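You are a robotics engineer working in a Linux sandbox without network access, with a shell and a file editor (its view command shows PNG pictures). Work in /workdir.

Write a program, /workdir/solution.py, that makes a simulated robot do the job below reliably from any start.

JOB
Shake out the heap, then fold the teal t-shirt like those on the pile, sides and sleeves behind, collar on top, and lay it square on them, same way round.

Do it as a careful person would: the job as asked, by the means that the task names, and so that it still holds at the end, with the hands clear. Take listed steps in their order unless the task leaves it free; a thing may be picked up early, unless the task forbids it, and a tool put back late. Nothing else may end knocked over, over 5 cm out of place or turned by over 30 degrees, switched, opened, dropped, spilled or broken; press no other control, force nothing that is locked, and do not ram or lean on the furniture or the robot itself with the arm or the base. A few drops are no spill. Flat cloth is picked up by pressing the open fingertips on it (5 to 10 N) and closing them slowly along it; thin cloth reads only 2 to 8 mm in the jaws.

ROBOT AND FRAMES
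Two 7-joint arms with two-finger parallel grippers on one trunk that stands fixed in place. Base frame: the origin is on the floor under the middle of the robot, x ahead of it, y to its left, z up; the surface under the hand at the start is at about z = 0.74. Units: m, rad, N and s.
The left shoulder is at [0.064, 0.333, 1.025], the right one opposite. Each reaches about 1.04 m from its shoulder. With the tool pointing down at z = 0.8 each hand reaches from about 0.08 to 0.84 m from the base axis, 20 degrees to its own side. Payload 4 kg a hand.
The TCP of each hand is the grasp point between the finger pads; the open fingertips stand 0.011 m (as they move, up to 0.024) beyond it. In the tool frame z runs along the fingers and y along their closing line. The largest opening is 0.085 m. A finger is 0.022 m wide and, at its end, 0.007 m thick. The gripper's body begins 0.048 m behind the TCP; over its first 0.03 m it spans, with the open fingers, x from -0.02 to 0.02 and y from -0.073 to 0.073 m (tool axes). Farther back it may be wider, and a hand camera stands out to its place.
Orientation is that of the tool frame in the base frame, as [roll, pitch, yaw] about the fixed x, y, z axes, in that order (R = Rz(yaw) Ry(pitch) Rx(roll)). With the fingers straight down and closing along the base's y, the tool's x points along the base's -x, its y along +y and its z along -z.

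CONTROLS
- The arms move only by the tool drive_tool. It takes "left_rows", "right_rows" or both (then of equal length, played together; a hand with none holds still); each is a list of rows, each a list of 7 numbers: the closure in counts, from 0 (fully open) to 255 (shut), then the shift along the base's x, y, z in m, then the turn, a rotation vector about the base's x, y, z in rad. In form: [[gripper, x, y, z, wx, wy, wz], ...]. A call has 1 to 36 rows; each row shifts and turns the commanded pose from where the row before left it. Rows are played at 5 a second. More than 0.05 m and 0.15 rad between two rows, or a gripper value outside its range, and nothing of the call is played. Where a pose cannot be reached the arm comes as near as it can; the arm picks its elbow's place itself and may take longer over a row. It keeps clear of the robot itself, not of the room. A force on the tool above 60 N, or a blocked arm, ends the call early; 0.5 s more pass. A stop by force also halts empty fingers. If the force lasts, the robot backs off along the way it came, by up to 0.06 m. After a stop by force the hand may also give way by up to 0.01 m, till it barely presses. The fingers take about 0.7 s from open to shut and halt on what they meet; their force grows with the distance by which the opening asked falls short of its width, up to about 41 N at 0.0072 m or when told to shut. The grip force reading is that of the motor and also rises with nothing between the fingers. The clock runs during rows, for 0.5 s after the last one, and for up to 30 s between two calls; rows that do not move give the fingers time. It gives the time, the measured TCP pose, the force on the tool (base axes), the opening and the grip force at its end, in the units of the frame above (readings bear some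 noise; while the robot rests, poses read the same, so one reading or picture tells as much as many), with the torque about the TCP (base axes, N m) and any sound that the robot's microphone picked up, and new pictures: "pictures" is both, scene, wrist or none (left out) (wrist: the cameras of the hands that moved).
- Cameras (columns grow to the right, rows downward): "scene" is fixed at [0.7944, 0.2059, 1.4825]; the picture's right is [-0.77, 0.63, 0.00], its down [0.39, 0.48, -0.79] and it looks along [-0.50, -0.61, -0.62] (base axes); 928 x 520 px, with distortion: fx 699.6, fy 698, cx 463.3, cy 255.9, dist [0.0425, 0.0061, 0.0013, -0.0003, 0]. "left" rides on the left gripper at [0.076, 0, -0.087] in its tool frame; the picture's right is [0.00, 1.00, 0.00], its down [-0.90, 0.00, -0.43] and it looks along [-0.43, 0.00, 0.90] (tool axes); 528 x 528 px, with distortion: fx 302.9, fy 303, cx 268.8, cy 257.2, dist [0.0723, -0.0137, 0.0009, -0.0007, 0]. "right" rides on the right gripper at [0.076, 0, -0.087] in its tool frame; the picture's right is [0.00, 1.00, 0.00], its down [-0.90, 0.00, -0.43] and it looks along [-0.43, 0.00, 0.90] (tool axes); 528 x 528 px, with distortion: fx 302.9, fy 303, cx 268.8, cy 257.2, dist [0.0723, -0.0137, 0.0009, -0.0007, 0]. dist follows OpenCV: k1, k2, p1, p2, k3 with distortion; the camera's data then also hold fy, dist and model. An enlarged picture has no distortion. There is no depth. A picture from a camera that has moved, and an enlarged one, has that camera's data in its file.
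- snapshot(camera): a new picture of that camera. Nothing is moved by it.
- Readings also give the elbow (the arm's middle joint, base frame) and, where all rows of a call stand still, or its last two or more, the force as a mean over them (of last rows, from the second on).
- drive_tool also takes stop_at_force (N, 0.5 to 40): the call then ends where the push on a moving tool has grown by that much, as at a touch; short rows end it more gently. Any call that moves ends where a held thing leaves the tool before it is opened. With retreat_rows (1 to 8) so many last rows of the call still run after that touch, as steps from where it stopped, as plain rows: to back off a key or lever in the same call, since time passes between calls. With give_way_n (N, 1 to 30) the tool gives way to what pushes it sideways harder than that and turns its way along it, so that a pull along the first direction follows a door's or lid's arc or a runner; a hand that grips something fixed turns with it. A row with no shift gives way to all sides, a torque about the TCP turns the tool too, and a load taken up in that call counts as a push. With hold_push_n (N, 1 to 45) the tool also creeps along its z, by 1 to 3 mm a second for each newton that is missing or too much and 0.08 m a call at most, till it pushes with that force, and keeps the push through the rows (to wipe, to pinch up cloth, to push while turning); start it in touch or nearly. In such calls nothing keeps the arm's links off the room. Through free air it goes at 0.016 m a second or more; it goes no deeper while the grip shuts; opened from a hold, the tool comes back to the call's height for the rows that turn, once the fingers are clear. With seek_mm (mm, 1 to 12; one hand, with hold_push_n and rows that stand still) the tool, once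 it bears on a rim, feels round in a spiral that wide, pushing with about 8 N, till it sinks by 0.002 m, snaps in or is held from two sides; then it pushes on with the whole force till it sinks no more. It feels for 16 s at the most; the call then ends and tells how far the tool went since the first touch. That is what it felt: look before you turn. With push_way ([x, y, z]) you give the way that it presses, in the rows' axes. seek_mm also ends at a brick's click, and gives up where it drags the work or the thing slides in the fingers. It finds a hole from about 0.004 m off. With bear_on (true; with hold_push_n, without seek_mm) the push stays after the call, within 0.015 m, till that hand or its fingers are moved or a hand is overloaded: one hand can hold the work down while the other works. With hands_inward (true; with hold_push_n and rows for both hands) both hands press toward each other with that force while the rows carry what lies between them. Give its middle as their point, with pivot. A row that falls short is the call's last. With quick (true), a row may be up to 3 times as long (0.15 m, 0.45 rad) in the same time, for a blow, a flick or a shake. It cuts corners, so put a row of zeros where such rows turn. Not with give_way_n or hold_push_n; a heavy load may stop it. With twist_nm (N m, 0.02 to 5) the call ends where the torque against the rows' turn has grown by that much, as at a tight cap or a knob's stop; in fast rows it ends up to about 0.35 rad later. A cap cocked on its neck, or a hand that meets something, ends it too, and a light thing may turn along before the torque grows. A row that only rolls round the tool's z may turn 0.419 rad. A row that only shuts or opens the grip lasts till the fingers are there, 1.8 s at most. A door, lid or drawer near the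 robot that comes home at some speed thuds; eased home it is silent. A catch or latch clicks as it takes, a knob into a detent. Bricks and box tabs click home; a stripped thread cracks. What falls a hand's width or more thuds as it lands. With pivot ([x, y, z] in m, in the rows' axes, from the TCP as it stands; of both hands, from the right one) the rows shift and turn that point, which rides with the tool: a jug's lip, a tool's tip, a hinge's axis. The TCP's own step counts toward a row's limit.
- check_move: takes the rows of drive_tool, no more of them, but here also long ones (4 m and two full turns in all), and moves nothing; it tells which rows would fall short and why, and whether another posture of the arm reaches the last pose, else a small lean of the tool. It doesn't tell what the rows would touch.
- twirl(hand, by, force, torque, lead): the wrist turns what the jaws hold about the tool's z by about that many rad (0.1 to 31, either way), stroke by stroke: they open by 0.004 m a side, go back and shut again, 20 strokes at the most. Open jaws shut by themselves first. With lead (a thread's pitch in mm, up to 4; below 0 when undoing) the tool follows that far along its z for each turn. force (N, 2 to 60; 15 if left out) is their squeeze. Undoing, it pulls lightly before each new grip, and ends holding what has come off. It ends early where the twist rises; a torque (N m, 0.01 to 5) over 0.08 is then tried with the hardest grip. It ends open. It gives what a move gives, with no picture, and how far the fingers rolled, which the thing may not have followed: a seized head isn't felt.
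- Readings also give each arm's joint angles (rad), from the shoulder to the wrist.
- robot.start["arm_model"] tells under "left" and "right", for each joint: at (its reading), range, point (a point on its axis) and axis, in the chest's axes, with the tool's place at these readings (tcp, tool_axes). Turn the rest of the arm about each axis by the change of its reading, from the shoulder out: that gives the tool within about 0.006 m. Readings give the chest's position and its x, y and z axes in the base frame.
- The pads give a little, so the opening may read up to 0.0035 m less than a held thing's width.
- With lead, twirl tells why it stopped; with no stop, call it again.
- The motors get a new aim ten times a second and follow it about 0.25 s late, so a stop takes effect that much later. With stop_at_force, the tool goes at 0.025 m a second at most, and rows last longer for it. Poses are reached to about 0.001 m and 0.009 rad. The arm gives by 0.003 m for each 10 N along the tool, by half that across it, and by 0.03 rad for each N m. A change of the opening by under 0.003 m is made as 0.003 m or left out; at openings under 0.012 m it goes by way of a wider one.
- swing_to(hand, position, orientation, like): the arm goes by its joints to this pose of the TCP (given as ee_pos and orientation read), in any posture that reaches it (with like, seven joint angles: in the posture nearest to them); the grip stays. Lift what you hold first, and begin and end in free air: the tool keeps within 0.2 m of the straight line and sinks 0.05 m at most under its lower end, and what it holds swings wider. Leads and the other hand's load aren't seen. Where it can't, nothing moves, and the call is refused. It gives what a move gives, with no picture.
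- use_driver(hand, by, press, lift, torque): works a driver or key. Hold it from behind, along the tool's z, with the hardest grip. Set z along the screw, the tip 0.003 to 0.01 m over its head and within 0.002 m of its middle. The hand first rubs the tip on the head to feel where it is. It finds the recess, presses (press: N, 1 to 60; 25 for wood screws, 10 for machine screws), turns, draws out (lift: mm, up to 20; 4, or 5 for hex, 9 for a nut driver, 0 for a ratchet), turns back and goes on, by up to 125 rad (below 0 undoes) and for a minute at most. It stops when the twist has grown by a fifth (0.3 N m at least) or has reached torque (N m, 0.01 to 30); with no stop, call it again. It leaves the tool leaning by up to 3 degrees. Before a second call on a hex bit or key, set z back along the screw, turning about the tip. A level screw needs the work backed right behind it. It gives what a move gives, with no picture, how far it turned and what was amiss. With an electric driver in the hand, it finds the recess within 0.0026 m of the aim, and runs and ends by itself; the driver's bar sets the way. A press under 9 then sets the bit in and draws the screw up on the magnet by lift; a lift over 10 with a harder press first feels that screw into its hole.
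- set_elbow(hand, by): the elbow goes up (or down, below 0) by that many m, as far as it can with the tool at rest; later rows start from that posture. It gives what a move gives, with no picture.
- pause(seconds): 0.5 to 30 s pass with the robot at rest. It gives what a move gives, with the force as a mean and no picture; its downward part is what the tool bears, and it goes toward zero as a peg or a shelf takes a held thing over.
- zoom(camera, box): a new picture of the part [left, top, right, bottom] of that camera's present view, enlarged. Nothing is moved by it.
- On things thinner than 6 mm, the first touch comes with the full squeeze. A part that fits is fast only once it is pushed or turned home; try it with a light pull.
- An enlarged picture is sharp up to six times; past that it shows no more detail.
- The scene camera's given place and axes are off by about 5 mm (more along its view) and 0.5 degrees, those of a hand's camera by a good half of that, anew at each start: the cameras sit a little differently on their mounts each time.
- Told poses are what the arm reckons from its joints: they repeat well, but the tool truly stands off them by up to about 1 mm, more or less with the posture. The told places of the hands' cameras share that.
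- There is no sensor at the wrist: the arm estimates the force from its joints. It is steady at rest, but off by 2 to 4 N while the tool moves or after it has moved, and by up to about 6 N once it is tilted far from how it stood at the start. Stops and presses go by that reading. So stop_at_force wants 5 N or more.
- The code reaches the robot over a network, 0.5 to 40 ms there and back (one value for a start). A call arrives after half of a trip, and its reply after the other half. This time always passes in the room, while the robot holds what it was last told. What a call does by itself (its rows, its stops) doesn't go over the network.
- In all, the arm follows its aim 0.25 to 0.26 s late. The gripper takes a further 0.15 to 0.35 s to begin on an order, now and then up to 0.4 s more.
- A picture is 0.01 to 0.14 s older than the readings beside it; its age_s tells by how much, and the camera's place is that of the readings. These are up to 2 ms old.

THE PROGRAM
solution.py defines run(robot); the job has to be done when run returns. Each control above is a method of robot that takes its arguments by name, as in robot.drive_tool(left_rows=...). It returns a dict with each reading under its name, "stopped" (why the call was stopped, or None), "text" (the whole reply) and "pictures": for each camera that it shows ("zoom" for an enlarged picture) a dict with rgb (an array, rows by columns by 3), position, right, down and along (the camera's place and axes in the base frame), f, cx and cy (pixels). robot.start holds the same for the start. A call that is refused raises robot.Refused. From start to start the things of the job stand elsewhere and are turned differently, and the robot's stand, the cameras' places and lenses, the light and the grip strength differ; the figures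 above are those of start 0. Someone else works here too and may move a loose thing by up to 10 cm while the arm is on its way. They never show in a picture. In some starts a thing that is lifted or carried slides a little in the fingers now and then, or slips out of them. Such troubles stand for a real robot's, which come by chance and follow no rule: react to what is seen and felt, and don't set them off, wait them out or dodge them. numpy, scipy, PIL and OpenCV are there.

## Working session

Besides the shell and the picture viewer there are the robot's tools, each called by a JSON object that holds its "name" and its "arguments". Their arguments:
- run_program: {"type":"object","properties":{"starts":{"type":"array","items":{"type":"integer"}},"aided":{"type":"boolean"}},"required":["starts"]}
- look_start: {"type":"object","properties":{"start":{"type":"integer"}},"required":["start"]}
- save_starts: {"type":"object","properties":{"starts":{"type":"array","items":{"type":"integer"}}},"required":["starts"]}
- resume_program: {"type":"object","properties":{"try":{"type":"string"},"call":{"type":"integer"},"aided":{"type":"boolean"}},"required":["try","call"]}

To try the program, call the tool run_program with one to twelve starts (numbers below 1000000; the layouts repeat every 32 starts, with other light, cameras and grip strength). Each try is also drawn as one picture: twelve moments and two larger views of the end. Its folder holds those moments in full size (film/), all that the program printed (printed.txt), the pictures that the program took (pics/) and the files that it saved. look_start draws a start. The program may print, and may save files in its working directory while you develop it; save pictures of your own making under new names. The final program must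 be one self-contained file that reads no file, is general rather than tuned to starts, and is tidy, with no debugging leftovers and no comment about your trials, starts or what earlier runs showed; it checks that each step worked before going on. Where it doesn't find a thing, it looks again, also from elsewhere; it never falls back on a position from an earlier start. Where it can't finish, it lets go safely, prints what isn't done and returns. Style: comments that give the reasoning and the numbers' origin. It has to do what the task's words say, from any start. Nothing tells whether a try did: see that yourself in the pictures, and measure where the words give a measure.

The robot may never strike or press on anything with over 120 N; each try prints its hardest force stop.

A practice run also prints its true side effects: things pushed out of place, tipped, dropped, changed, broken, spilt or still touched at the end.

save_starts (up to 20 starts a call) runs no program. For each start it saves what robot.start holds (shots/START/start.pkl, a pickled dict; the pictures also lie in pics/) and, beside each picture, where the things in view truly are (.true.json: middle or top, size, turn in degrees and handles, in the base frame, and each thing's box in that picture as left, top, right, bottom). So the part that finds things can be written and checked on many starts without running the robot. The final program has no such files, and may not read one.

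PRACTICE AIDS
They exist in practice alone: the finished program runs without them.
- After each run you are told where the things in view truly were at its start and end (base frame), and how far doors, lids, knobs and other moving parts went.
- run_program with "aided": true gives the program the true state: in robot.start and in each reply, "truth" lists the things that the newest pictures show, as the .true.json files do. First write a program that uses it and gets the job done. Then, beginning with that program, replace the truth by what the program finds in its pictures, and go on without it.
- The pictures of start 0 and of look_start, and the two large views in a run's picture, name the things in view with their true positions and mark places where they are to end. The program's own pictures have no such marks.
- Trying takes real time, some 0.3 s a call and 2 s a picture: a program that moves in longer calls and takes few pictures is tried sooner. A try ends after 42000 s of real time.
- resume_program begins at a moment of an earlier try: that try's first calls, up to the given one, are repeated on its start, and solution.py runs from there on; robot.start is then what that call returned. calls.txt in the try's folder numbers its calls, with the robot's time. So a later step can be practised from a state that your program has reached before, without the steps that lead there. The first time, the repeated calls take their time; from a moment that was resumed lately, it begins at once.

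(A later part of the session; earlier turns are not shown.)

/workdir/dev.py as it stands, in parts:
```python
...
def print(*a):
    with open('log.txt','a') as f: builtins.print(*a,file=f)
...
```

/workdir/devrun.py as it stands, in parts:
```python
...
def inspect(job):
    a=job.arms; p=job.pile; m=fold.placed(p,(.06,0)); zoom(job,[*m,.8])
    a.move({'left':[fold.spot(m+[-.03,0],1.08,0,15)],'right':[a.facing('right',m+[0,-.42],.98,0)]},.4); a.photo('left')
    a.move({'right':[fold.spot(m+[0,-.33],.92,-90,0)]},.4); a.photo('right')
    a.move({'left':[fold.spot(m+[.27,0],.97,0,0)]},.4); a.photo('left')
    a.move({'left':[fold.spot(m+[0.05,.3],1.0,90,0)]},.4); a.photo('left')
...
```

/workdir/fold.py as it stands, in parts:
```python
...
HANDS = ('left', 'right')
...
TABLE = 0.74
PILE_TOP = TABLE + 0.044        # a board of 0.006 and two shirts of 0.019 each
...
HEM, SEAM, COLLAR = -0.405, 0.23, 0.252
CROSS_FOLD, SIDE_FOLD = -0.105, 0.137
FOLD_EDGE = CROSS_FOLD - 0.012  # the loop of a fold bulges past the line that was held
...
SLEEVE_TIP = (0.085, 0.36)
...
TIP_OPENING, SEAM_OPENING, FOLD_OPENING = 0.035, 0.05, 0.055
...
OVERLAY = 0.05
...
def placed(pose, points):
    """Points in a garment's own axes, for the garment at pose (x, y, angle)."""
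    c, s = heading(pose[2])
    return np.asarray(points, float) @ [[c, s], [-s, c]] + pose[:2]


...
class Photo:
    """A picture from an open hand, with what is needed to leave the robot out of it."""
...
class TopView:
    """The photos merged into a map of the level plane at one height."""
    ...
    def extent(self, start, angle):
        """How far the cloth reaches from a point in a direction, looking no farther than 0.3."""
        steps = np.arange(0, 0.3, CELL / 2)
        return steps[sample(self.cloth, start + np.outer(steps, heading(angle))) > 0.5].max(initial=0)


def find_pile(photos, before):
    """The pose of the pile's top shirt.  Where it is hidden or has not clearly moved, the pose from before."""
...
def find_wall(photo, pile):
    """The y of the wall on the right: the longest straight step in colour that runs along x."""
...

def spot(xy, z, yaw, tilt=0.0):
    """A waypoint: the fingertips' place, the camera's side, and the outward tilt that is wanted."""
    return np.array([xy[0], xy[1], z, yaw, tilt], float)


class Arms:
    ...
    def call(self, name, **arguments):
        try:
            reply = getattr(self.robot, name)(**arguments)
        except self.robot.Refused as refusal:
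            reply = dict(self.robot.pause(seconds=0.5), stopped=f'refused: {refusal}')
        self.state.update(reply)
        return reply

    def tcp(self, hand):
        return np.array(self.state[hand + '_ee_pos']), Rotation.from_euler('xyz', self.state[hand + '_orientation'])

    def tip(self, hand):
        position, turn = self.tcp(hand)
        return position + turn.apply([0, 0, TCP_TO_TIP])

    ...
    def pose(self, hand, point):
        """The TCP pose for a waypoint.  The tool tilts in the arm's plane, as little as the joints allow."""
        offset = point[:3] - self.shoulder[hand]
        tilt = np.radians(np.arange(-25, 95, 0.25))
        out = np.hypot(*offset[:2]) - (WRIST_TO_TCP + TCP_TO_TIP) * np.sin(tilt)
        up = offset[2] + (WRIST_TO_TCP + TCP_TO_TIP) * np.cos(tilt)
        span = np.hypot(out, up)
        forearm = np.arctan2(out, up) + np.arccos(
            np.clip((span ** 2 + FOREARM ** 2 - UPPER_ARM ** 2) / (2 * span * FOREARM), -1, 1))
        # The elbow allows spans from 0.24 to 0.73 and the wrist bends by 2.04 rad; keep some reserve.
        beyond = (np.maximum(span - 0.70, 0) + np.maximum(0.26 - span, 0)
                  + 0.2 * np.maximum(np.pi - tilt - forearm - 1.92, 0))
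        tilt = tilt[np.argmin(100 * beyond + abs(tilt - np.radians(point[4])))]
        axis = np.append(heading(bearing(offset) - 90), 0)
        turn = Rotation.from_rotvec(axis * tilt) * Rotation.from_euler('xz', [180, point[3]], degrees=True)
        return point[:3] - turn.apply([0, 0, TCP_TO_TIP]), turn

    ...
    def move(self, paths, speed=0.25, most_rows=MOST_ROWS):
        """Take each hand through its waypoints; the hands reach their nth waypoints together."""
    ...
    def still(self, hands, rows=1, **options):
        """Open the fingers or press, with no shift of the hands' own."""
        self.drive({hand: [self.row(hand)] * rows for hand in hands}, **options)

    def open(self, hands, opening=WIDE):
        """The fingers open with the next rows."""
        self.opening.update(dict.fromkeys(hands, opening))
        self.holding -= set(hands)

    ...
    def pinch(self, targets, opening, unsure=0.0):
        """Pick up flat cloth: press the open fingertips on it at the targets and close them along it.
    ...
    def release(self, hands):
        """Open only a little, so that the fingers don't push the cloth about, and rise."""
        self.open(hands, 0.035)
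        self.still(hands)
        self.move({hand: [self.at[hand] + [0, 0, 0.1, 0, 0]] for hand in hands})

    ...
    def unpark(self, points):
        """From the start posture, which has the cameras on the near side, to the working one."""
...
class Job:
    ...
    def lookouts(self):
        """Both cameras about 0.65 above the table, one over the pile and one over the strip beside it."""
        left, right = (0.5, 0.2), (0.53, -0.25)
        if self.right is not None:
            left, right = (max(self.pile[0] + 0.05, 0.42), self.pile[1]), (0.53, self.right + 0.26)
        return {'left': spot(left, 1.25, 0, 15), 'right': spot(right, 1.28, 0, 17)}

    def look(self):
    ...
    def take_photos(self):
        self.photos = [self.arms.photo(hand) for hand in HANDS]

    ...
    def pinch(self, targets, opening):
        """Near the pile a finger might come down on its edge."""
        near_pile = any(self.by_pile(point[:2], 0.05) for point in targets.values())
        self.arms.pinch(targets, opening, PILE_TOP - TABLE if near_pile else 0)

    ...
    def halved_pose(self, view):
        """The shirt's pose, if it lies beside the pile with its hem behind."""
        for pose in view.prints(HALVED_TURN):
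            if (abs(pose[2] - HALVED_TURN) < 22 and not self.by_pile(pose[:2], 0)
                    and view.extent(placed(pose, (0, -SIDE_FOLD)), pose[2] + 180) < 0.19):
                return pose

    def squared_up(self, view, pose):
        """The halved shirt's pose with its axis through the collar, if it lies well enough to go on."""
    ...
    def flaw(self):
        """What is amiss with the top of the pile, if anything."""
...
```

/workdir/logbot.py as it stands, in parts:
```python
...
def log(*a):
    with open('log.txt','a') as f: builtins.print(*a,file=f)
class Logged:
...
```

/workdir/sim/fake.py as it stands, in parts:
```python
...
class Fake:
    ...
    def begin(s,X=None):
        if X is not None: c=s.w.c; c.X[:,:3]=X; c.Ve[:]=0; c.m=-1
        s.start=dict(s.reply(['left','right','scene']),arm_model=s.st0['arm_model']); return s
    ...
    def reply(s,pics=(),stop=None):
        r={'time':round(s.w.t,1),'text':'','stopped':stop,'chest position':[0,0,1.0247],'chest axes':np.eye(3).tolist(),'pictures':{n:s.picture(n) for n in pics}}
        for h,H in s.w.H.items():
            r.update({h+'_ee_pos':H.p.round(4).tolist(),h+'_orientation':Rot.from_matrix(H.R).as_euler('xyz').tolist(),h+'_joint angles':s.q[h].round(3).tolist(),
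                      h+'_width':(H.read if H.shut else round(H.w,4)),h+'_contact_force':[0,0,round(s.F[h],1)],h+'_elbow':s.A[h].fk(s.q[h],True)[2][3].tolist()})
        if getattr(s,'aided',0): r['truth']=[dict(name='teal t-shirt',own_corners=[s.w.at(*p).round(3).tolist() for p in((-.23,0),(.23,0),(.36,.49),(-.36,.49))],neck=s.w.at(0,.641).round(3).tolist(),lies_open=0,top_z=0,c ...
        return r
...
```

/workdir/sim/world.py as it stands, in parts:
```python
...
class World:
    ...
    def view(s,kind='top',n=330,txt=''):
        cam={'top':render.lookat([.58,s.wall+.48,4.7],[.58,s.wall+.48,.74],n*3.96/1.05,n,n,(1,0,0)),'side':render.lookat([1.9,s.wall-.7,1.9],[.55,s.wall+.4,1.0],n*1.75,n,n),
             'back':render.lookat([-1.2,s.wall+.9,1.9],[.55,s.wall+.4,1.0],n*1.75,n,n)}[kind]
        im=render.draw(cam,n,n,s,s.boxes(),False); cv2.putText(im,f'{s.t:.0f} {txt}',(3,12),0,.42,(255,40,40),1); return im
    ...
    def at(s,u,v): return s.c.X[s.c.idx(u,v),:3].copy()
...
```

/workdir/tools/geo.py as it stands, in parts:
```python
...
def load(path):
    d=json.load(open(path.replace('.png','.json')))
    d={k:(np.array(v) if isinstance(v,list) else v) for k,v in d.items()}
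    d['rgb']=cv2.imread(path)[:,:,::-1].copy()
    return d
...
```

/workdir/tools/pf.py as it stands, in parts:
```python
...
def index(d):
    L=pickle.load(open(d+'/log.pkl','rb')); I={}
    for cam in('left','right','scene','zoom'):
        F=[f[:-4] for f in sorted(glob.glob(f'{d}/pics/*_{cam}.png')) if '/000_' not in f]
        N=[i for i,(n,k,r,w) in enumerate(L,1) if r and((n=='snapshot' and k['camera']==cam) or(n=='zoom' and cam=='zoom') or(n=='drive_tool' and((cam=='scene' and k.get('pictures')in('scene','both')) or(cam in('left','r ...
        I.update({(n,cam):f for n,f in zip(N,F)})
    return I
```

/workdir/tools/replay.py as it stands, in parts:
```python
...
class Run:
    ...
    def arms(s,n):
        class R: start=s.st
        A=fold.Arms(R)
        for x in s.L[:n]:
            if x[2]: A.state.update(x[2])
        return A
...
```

View /workdir/v/a.png

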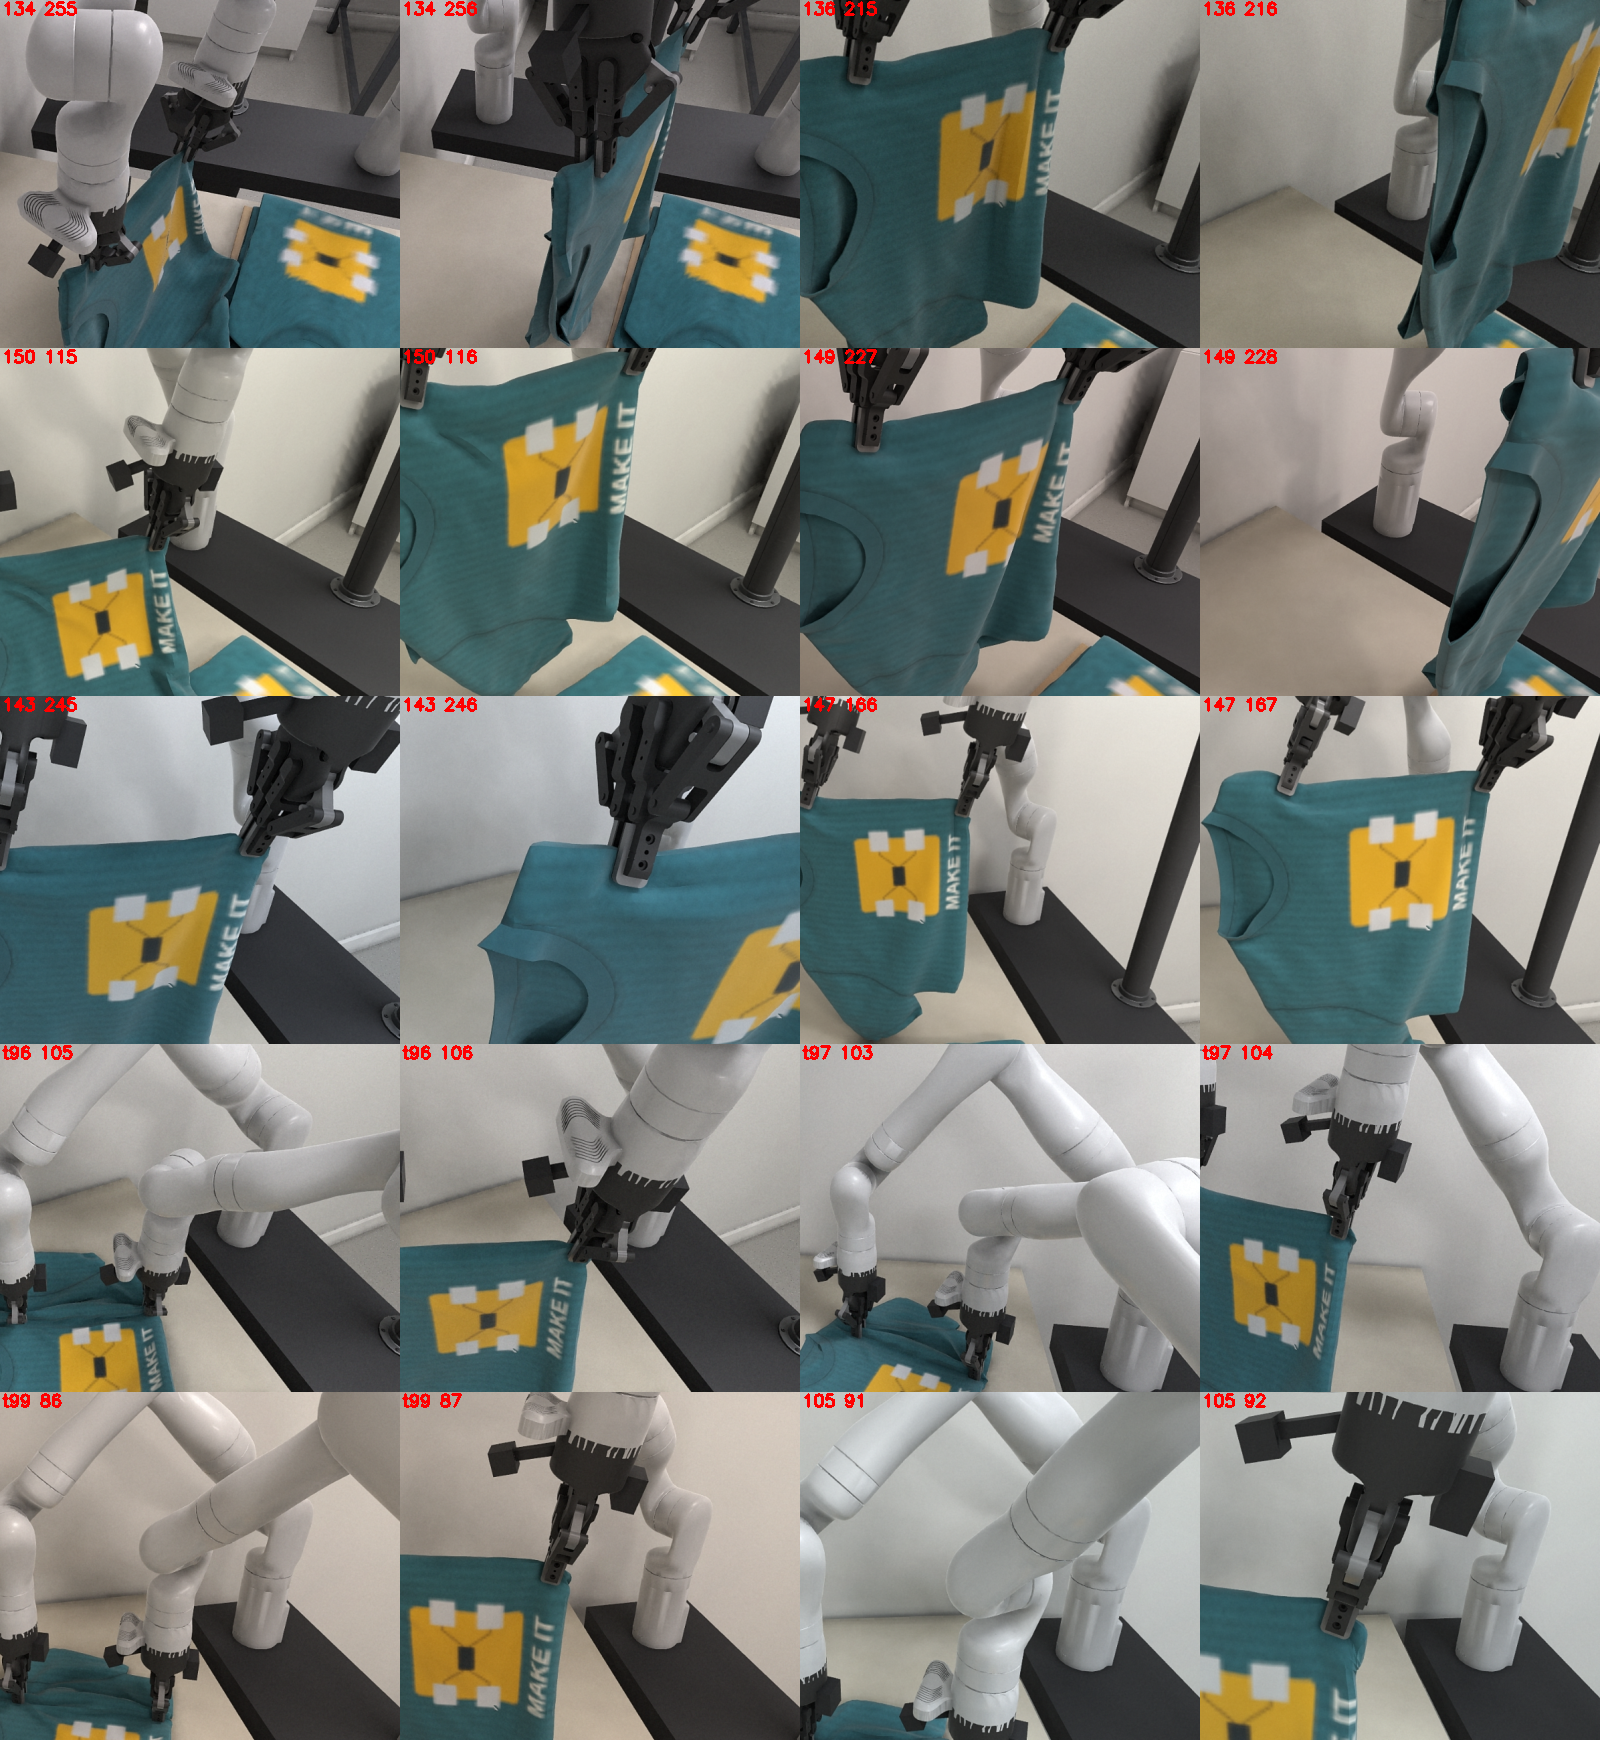

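```bash
cd /workdir/sim; time timeout 570 python t13.py "[dict(slant=.015,tilt=-.24,stretch=.004),dict(slant=.015,tilt=-.24,stretch=.004,layers=2,c=.022),dict(slant=.015,tilt=.15,stretch=-.002),dict(slant=.015,tilt=.15,stretch=-.002,layers=2,c=.022),dict(slant=.015,tilt=-.24,stretch=.004,c=.018),dict(slant=.015,c=.018),dict(slant=.015,stretch=-.006),dict(slant=.015,stretch=.006)]"
```

```text
{'slant': 0.015, 'tilt': -0.24, 'stretch': 0.004} fold -0.100 -0.119 corner 0.024 edge 0.024 all 0.029 near-left -0.123 near-right -0.102 left 0.152 0.148
{'slant': 0.015, 'tilt': 0.15, 'stretch': -0.002} fold -0.100 -0.119 corner 0.025 edge 0.024 all 0.028 near-left -0.124 near-right -0.102 left 0.153 0.150
{'slant': 0.015, 'tilt': -0.24, 'stretch': 0.004, 'layers': 2, 'c': 0.022} fold -0.094 -0.117 corner 0.027 edge 0.031 all 0.031 near-left -0.127 near-right -0.114 left 0.156 0.148
{'slant': 0.015, 'tilt': -0.24, 'stretch': 0.004, 'c': 0.018} fold -0.103 -0.122 corner 0.023 edge 0.021 all 0.030 near-left -0.124 near-right -0.104 left 0.148 0.147
{'slant': 0.015, 'tilt': 0.15, 'stretch': -0.002, 'layers': 2, 'c': 0.022} fold -0.094 -0.117 corner 0.032 edge 0.032 all 0.032 near-left -0.128 near-right -0.120 left 0.155 0.144
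{'slant': 0.015, 'c': 0.018} fold -0.103 -0.122 corner 0.023 edge 0.021 all 0.028 near-left -0.121 near-right -0.105 left 0.145 0.146
{'slant': 0.015, 'stretch': -0.006} fold -0.100 -0.119 corner 0.025 edge 0.024 all 0.028 near-left -0.122 near-right -0.100 left 0.152 0.148
{'slant': 0.015, 'stretch': 0.006} fold -0.100 -0.119 corner 0.024 edge 0.024 all 0.029 near-left -0.124 near-right -0.103 left 0.152 0.148
real	1m38.943s
user	2m59.898s
sys	0m0.226s
```

View /workdir/v/a.png

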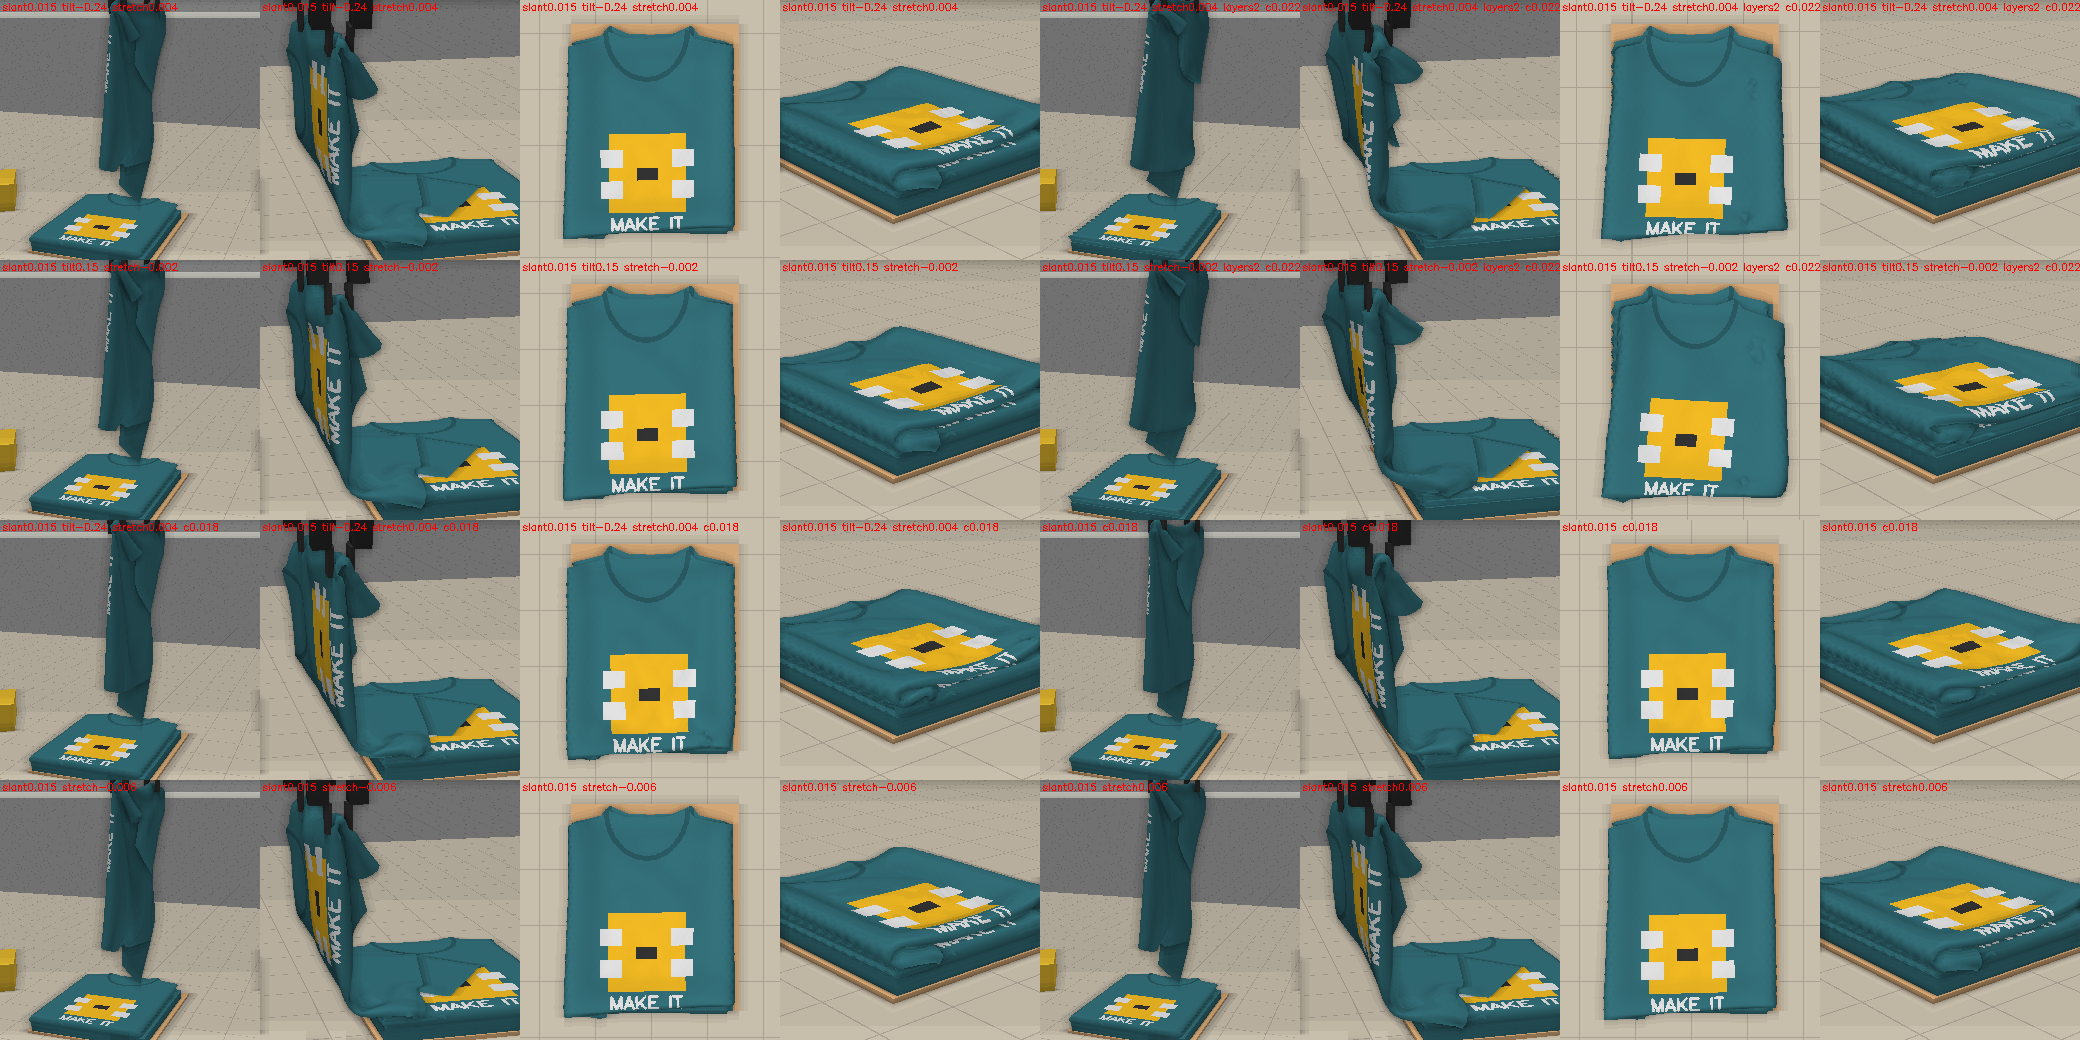

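```bash
cd /workdir; grep -n "0, 0\]\|, 0, 0)\|\[3:\]" fold.py | cut -c1-160; cat sim/drytest.py
```

```text
394:    def row(self, hand, shift=(0, 0, 0), turn=(0, 0, 0)):
439:                self.at[hand] = np.append(self.tip(hand), track[hand][done][3:]) if stopped else track[hand][done]
460:        rows = {hand: [self.row(hand, (0.0012, 0, 0)), self.row(hand, (-0.0012, 0, 0))] * 2 for hand in hands}
487:            paths[hand] = [point + [0, 0, gap + height, 0, 0] for height in (0.08, 0.04, 0.012, 0)]
491:            self.drive({hand: self.rows(hand, [path[-1] - [0, 0, depth, 0, 0] for depth in depths])
506:            self.at[hand] = np.append(self.tip(hand), self.at[hand][3:])
513:        self.move({hand: [self.at[hand] + [0, 0, 0.1, 0, 0]] for hand in hands})
516:        stroke = np.array([0, 0, 0.1, 0, 0])
536:        self.at[hand] = np.append(self.tip(hand), point[3:])
635:                self.arms.move({hand: [lookout + [*shift, 0, 0, 0]] for hand, lookout in self.lookouts().items()}, 0.4)
809:            paths[hand] = [arms.at[hand] * 0.7 + top * 0.3 + [0, 0, 0.05, 0, 0], top]
950:        between = (pose + pile) / 2 + [0.05, 0, 0]
953:        follow([(pose, -SIDE_FOLD + 0.02, TABLE + 0.15), (pose + [0.05, 0, 0], -0.02, TABLE + 0.33),
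import sys; sys.path.insert(0,'/workdir')
from fake import *
import dry, fold, logbot, os
from multiprocessing import Pool
def job(n):
    out=f'/tmp/dry{n}'; os.makedirs(out,exist_ok=True); os.chdir(out); open('log.txt','w'); f=Fake(n,False,out); f.picture=lambda n:dict(rgb=np.ones((8,8,3)),position=np.ones(3),cx=1,cy=1,f=1); f.begin()
    def survey(j):
        j.arms.unpark(j.lookouts()); p=f.w.pile; j.pile=np.r_[p[:2]-.06*fold.heading(np.degrees(p[2])),np.degrees(p[2])]; j.wall=f.w.wall; j.right=max(j.wall,j.pile[1]-.7); j.near=max(.26,j.pile[0]-.17)
    R=logbot.Logged(f,1e9,False); dry.dry(R,0,survey=survey)
    W={i+1:x[3].split('<dry')[0].split('<')[-1] for i,x in enumerate(R.L)}
    print(n,f.w.wall,f.w.pile.round(2),'; '.join(f'{k}{v[0]}({v[1]} {W[v[1]]})' for k,v in f.worst.items()),[l for l in open('log.txt') if l.startswith('S')],flush=True)
with Pool(2) as p: p.map(job,[int(a) for a in sys.argv[1:]] or range(32),1)
```

```bash
cd /workdir; python - <<'E'
s=open('fold.py').read()
def rep(a,b):
    global s
    assert s.count(a)==1,a
    s=s.replace(a,b)
rep('''def spot(xy, z, yaw, tilt=0.0):
    """A waypoint: the fingertips' place, the camera's side, and the outward tilt that is wanted."""
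    return np.array([xy[0], xy[1], z, yaw, tilt], float)
''','''def spot(xy, z, yaw, tilt=0.0, pitch=0.0):
    """A waypoint: the fingertips' place, the camera's side, the outward tilt that is wanted,
    and a further lean of the fingers towards the camera's side."""
    return np.array([xy[0], xy[1], z, yaw, tilt, pitch], float)


UP = spot((0, 0), 1, 0)
''')
rep("Rotation.from_euler('xz', [180, point[3]], degrees=True)","Rotation.from_euler(\n            'xyz', [180, -point[5], point[3]], degrees=True)")
rep("point + [0, 0, gap + height, 0, 0]","point + (gap + height) * UP")
rep("path[-1] - [0, 0, depth, 0, 0]","path[-1] - depth * UP")
rep("self.at[hand] + [0, 0, 0.1, 0, 0]","self.at[hand] + 0.1 * UP")
rep('''        stroke = np.array([0, 0, 0.1, 0, 0])
        self.move({hand: [self.at[hand] - stroke, self.at[hand]] * 2 + [self.at[hand]] * 2 for hand in hands}, 0.55)''','''        self.move({hand: [self.at[hand] - 0.1 * UP, self.at[hand]] * 2 + [self.at[hand]] * 2 for hand in hands}, 0.55)''')
rep("[lookout + [*shift, 0, 0, 0]]","[lookout + spot(shift, 0, 0)]")
rep("top * 0.3 + [0, 0, 0.05, 0, 0]","top * 0.3 + 0.05 * UP")
open('fold.py','w').write(s)
E
cat > resumed.py <<'E'
"""development only: set up a Job as it stood at call 89 of try 018_start160"""
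import sys; sys.path[:0]=['/workdir','/workdir/tools']
import numpy as np, pickle, json, cv2, traceback, shutil
import fold, logbot, devrun
from fold import *
from logbot import log
fold.print=log
def pic(f):
    j=json.load(open(f[:-4]+'.json')); j['rgb']=cv2.imread(f)[...,::-1].copy()
    for k in('position','right','down','along'): j[k]=np.array(j[k])
    return j
def setup(robot,cls=Job,limit=4000,d='/workdir/runs/018_start160',first=6):
    R=logbot.Logged(robot,limit); st=pickle.load(open('/workdir/shots/%d/start.pkl'%(int(d.split('start')[-1])%32),'rb'))
    log('start keys',list(robot.start)); R.start=dict(st,**{k:v for k,v in robot.start.items() if k!='pictures'})
    job=cls(R); P=[Photo(pic(f'{d}/pics/{first:03d}_left.png'),[]),Photo(pic(f'{d}/pics/{first+1:03d}_right.png'),[])]
    job.pile=find_pile(P,None); job.wall=find_wall(P[1],job.pile); job.right=max(job.wall,job.pile[1]-.7); job.near=max(.26,job.pile[0]-.17)
    job.arms.at=dict(job.lookouts()); log('pile',job.pile,job.wall,[job.arms.tip(h) for h in HANDS],job.arms.at)
    job.take_photos(); job.pile=find_pile(job.photos,job.pile)
    return job
def halved(job):
    single=TopView(job.photos[1:2],TABLE+.006); return single,job.squared_up(single,job.halved_pose(single))
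E
cat > exp4.py <<'E'
from resumed import *
def run(robot):
    try: main(robot)
    except (Exception,logbot.Abort): log(traceback.format_exc())
def main(robot,job=None):
    job=job or setup(robot); arms=job.arms; view,pose=halved(job)
    fold_=-view.extent(placed(pose,(0,-SIDE_FOLD)),pose[2]+180)
    holds={'left':fold_+.022,'right':min(2*fold_-HEM-.02,.16)}
    job.pinch({h:spot(placed(pose,(x,-SIDE_FOLD)),TABLE+.003,pose[2]) for h,x in holds.items()},FOLD_OPENING)
    def follow(frames,pitch=0,stretch=0,dz=0,rp=0):
        arms.move({h:[spot(placed(f,(x-stretch*(h=='left'),y)),z+dz*(h=='left'),f[2],min(60*(z-PILE_TOP),14)*(h=='left'),pitch if h=='left' else rp) for f,y,z in frames] for h,x in holds.items()})
    pleat=FOLD_OPENING/2; hang=SIDE_FOLD+SLEEVE_TIP[1]-pleat; top=PILE_TOP+.006
    pile=np.append(placed(job.pile,((FOLD_EDGE-fold_)/2,-.005)),job.pile[2]-1); between=(pose+pile)/2+[.05,0,0]; landing=2*SIDE_FOLD-SLEEVE_TIP[1]+.01
    show=(pose+[.05,0,0],.0,TABLE+hang+.02)
    follow([(pose,-SIDE_FOLD+.02,TABLE+.15),(pose+[.05,0,0],-.02,TABLE+.33),show])
    def test(name,**k):
        log('TEST',name); follow([show],**k); arms.still(HANDS,3)
    test('base'); test('pitch-8',pitch=-8); test('pitch-14',pitch=-14); test('pitch+8',pitch=8); test('base')
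    test('stretch6',stretch=.006); test('base'); test('left low',dz=-.02); test('left high',dz=.015); test('pitch-10 stretch4',pitch=-10,stretch=.004)
    k=dict(stretch=.004)
    follow([(between,landing,top+hang+.04),(pile,landing,top+hang+.04)],**k); arms.call('pause',seconds=.5)
    follow([(pile,landing,top+hang-.02),(pile,.06,top+hang-.11),(pile,SIDE_FOLD+OVERLAY,top+.235)],pitch=-5,**k)
    follow([(pile,.07,top+.18),(pile,-SIDE_FOLD+pleat+.03,top+.06),(pile,-SIDE_FOLD+pleat,top+.02)])
    job.on_pile=True; arms.release(HANDS); job.look(); log('FLAW',job.flaw()); devrun.inspect(job)
E
cat > /tmp/t_exp4.py <<'E'
import sys,os; sys.path[:0]=['/workdir','/workdir/sim']
from fake import *
import importlib,fold,logbot,resumed
os.makedirs('/tmp/e4',exist_ok=True); os.chdir('/tmp/e4'); open('log.txt','w')
f=Fake(160,False,'/tmp/e4'); f.begin(); f.zoom=lambda **k:f.reply()
st=dict(f.start); J=fold.Job(f); J.arms.unpark(J.lookouts()); J.pile=np.array([.376,.127,-10.7]); J.right=-.573; J.look()
f.start={k:v for k,v in f.reply().items()}
d='/workdir/runs/018_start160/pics/'; real=f.picture
f.picture=lambda n:resumed.pic(d+{'left':'112_left.png','right':'113_right.png','scene':'000_scene.png'}[n])
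importlib.import_module(sys.argv[1]).run(f)
print(os.popen("grep -v '^    ' log.txt | cut -c1-200 | tail -70").read()); print(f.worst)
E
python /tmp/t_exp4.py exp4
```

```text
start keys ['time', 'text', 'stopped', 'chest position', 'chest axes', 'pictures', 'left_ee_pos', 'left_orientation', 'left_joint angles', 'left_width', 'left_contact_force', 'left_elbow', 'right_ee_p
pile [  0.37630782   0.12769272 -10.67360465] -0.595 [array([0.42594698, 0.1269767 , 1.24995014]), array([ 0.52992985, -0.31299671,  1.27996277])] {'left': array([ 0.42630782,  0.12769272,  1.25      
#1 snapshot[0] photo<take_photos t=14.6 wall=0(+0) stop=None
#2 snapshot[0] photo<take_photos t=14.6 wall=0(+0) stop=None
collar [ 0.235 -0.013] 0.83
halved at [  0.46   -0.127 -23.151]: fold -0.095 seam 0.255 creased 0.000
#3 drive_tool[5] move<pinch<pinch t=16.1 wall=1(+0) stop=None
#4 drive_tool[5] move<pinch<pinch t=17.6 wall=1(+0) stop=None
#5 drive_tool[4] still<pinch<pinch t=18.9 wall=1(+0) stop=None
#6 drive_tool[4] close<pinch<pinch t=20.2 wall=1(+0) stop=None
#7 drive_tool[4] close<shut<pinch<pinch t=21.5 wall=1(+0) stop=None
#8 drive_tool[6] move t=23.2 wall=1(+0) stop=None
#9 drive_tool[6] move t=24.9 wall=1(+0) stop=None
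TEST base
#10 drive_tool[1] move t=25.6 wall=1(+0) stop=None
#11 drive_tool[3] still t=26.7 wall=1(+0) stop=None
TEST pitch-8
#12 drive_tool[1] move t=27.4 wall=1(+0) stop=None
#13 drive_tool[3] still t=28.5 wall=1(+0) stop=None
TEST pitch-14
#14 drive_tool[1] move t=29.2 wall=1(+0) stop=None
#15 drive_tool[3] still t=30.3 wall=1(+0) stop=None
TEST pitch+8
#16 drive_tool[2] move t=31.2 wall=1(+0) stop=None
#17 drive_tool[3] still t=32.3 wall=1(+0) stop=None
TEST base
#18 drive_tool[1] move t=33.0 wall=1(+0) stop=None
#19 drive_tool[3] still t=34.1 wall=1(+0) stop=None
TEST stretch6
#20 drive_tool[1] move t=34.8 wall=1(+0) stop=None
#21 drive_tool[3] still t=35.9 wall=1(+0) stop=None
TEST base
#22 drive_tool[1] move t=36.6 wall=1(+0) stop=None
#23 drive_tool[3] still t=37.7 wall=1(+0) stop=None
TEST left low
#24 drive_tool[1] move t=38.4 wall=1(+0) stop=None
#25 drive_tool[3] still t=39.5 wall=2(+0) stop=None
TEST left high
#26 drive_tool[1] move t=40.2 wall=2(+0) stop=None
#27 drive_tool[3] still t=41.3 wall=2(+0) stop=None
TEST pitch-10 stretch4
#28 drive_tool[1] move t=42.0 wall=2(+0) stop=None
#29 drive_tool[3] still t=43.1 wall=2(+0) stop=None
#30 drive_tool[4] move t=44.4 wall=2(+0) stop=None
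#31 drive_tool[3] move t=45.5 wall=2(+0) stop=None
#32 pause[0]  t=46.0 wall=2(+0) stop=None
#33 drive_tool[5] move t=47.5 wall=2(+0) stop=None
#34 drive_tool[5] move t=49.0 wall=2(+0) stop=None
#35 drive_tool[5] move t=50.5 wall=2(+0) stop=None
#36 drive_tool[4] move t=51.8 wall=2(+0) stop=None
#37 drive_tool[1] still<release t=53.1 wall=2(+0) stop=None
#38 drive_tool[2] move<release t=54.0 wall=2(+0) stop=None
#39 drive_tool[4] move<look t=55.3 wall=2(+0) stop=None
#40 swing_to[0] swing<look t=58.2 wall=2(+0) stop=None
#41 swing_to[0] swing<look t=61.1 wall=2(+0) stop=None
#42 snapshot[0] photo<take_photos<look t=61.1 wall=2(+0) stop=None
#43 snapshot[0] photo<take_photos<look t=61.1 wall=2(+0) stop=None
on the pile at [0.001 0.001] -0.5: askew 0.003 creased 0.021 0.075 past [(-11, -4), (161, 161), (-8, -5), (32, 47)]
FLAW it does not lie square on the others
#44 zoom[0]  t=61.1 wall=3(+0) stop=None
#45 drive_tool[4] move t=62.4 wall=3(+0) stop=None
#46 snapshot[0] photo t=62.4 wall=3(+0) stop=None
#47 drive_tool[6] move t=64.1 wall=3(+0) stop=None
#48 snapshot[0] photo t=64.1 wall=3(+0) stop=None
#49 drive_tool[4] move t=65.4 wall=3(+0) stop=None
#50 snapshot[0] photo t=65.4 wall=3(+0) stop=None
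#51 drive_tool[4] move t=66.7 wall=3(+0) stop=None
#52 drive_tool[3] move t=67.8 wall=3(+0) stop=None
#53 snapshot[0] photo t=67.8 wall=3(+0) stop=None

{'left unreachable ': (0.025, 22)}
```

```bash
cd /workdir; python - <<'E'
s=open('exp4.py').read()
s=s.replace("log('TEST',name); follow([show],**k); arms.still(HANDS,3)","log('TEST',name)\n        try: follow([show],**k)\n        except Setback as e: log('SETBACK',e)\n        arms.still(HANDS,3)").replace("test('pitch-14',pitch=-14)","test('pitch-12',pitch=-12)").replace("test('pitch-8',pitch=-8)","test('pitch-7',pitch=-7)")
open('exp4.py','w').write(s)
E
python /tmp/t_exp4.py exp4 | tail -3; cp solution.py v/solution_018.py
cat > solution.py <<'E'
import sys; sys.path.insert(0,'/workdir')
from exp4 import run
E
```

```text
#53 snapshot[0] photo t=67.8 wall=3(+0) stop=None

{'left joint step ': (0.74, 36), 'left unreachable ': (0.058, 22)}
```

```bash
cd /workdir; python - <<'E'
s=open('exp4.py').read()
s=s.replace("fold_+.022","fold_+.025").replace("TABLE+.003,pose[2]) for","TABLE+.003,pose[2],0,PRE*(h=='left')) for").replace("def run(robot):","PRE=15\ndef run(robot):")
s=s.replace("pitch if h=='left' else rp)","pitch+PRE*max(1-60*(z-PILE_TOP)/14,0) if h=='left' else rp)")
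a=s.index("    test('base'); test('pitch-7'"); b=s.index("    follow([(between")
s=s[:a]+"""    test('base'); test('pitch+10',pitch=10); test('pitch+20',pitch=20); test('pitch+10 stretch6',pitch=10,stretch=.006); test('pitch+10 left low',pitch=10,dz=-.02)
    test('base'); test('stretch4',stretch=.004)
    k=dict(stretch=.003)
"""+s[b:]
s=s.replace(",pitch=-5,**k)",",**k)")
open('exp4.py','w').write(s)
E
python /tmp/t_exp4.py exp4 | tail -3; cat exp4.py | sed -n 8,32p
```

```text
#47 snapshot[0] photo t=62.2 wall=3(+0) stop=None

{}
    fold_=-view.extent(placed(pose,(0,-SIDE_FOLD)),pose[2]+180)
    holds={'left':fold_+.025,'right':min(2*fold_-HEM-.02,.16)}
    job.pinch({h:spot(placed(pose,(x,-SIDE_FOLD)),TABLE+.003,pose[2],0,PRE*(h=='left')) for h,x in holds.items()},FOLD_OPENING)
    def follow(frames,pitch=0,stretch=0,dz=0,rp=0):
        arms.move({h:[spot(placed(f,(x-stretch*(h=='left'),y)),z+dz*(h=='left'),f[2],min(60*(z-PILE_TOP),14)*(h=='left'),pitch+PRE*max(1-60*(z-PILE_TOP)/14,0) if h=='left' else rp) for f,y,z in frames] for h,x in holds.items()})
    pleat=FOLD_OPENING/2; hang=SIDE_FOLD+SLEEVE_TIP[1]-pleat; top=PILE_TOP+.006
    pile=np.append(placed(job.pile,((FOLD_EDGE-fold_)/2,-.005)),job.pile[2]-1); between=(pose+pile)/2+[.05,0,0]; landing=2*SIDE_FOLD-SLEEVE_TIP[1]+.01
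    show=(pose+[.05,0,0],.0,TABLE+hang+.02)
    follow([(pose,-SIDE_FOLD+.02,TABLE+.15),(pose+[.05,0,0],-.02,TABLE+.33),show])
    def test(name,**k):
        log('TEST',name)
        try: follow([show],**k)
        except Setback as e: log('SETBACK',e)
        arms.still(HANDS,3)
    test('base'); test('pitch+10',pitch=10); test('pitch+20',pitch=20); test('pitch+10 stretch6',pitch=10,stretch=.006); test('pitch+10 left low',pitch=10,dz=-.02)
    test('base'); test('stretch4',stretch=.004)
    k=dict(stretch=.003)
    follow([(between,landing,top+hang+.04),(pile,landing,top+hang+.04)],**k); arms.call('pause',seconds=.5)
    follow([(pile,landing,top+hang-.02),(pile,.06,top+hang-.11),(pile,SIDE_FOLD+OVERLAY,top+.235)],**k)
    follow([(pile,.07,top+.18),(pile,-SIDE_FOLD+pleat+.03,top+.06),(pile,-SIDE_FOLD+pleat,top+.02)])
    job.on_pile=True; arms.release(HANDS); job.look(); log('FLAW',job.flaw()); devrun.inspect(job)
```

{"name": "resume_program", "arguments": {"try": "018_start160", "call": 89, "aided": true}}

```text
start 160: the program ran to its end; ended at 219 s after 47 calls; force stops 0; side effects: none; picture: runs/019_start160/film.png
truly, at the start (base frame, m): teal t-shirt middle [0.63, -0.384, 0.786], its own corners (two of the hem, then the upper outer ends) [[0.527, -0.354, 0.742], [0.561, -0.368, 0.741], [0.539, -0.436, 0.77], [0.537, -0.422, 0.744]], the middle of its top edge [0.69, -0.398, 0.819], 13% lying open; folded teal t-shirt middle [0.44, 0.113, 0.775], turned -101.0 degrees; folded teal t-shirt middle [0.454, 0.104, 0.755], turned -103.0 degrees; stock board middle [0.448, 0.108, 0.743], turned -102.0 degrees
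truly, at the end (base frame, m): teal t-shirt middle [0.416, 0.12, 0.798], its own corners (two of the hem, then the upper outer ends) [[0.559, 0.139, 0.786], [0.549, 0.055, 0.796], [0.49, 0.157, 0.804], [0.447, 0.09, 0.786]], the middle of its top edge [0.582, 0.097, 0.787], 26% lying open; yellow towel middle [0.611, 0.531, 0.762], its own corners [[0.663, 0.642, 0.747], [0.567, 0.63, 0.741], [0.55, 0.573, 0.749], [0.689, 0.439, 0.741]], 20% lying open; folded teal t-shirt middle [0.44, 0.113, 0.775], turned -101.0 degrees; folded teal t-shirt middle [0.454, 0.104, 0.755], turned -103.0 degrees; stock board middle [0.447, 0.108, 0.743], turned -102.0 degrees
```

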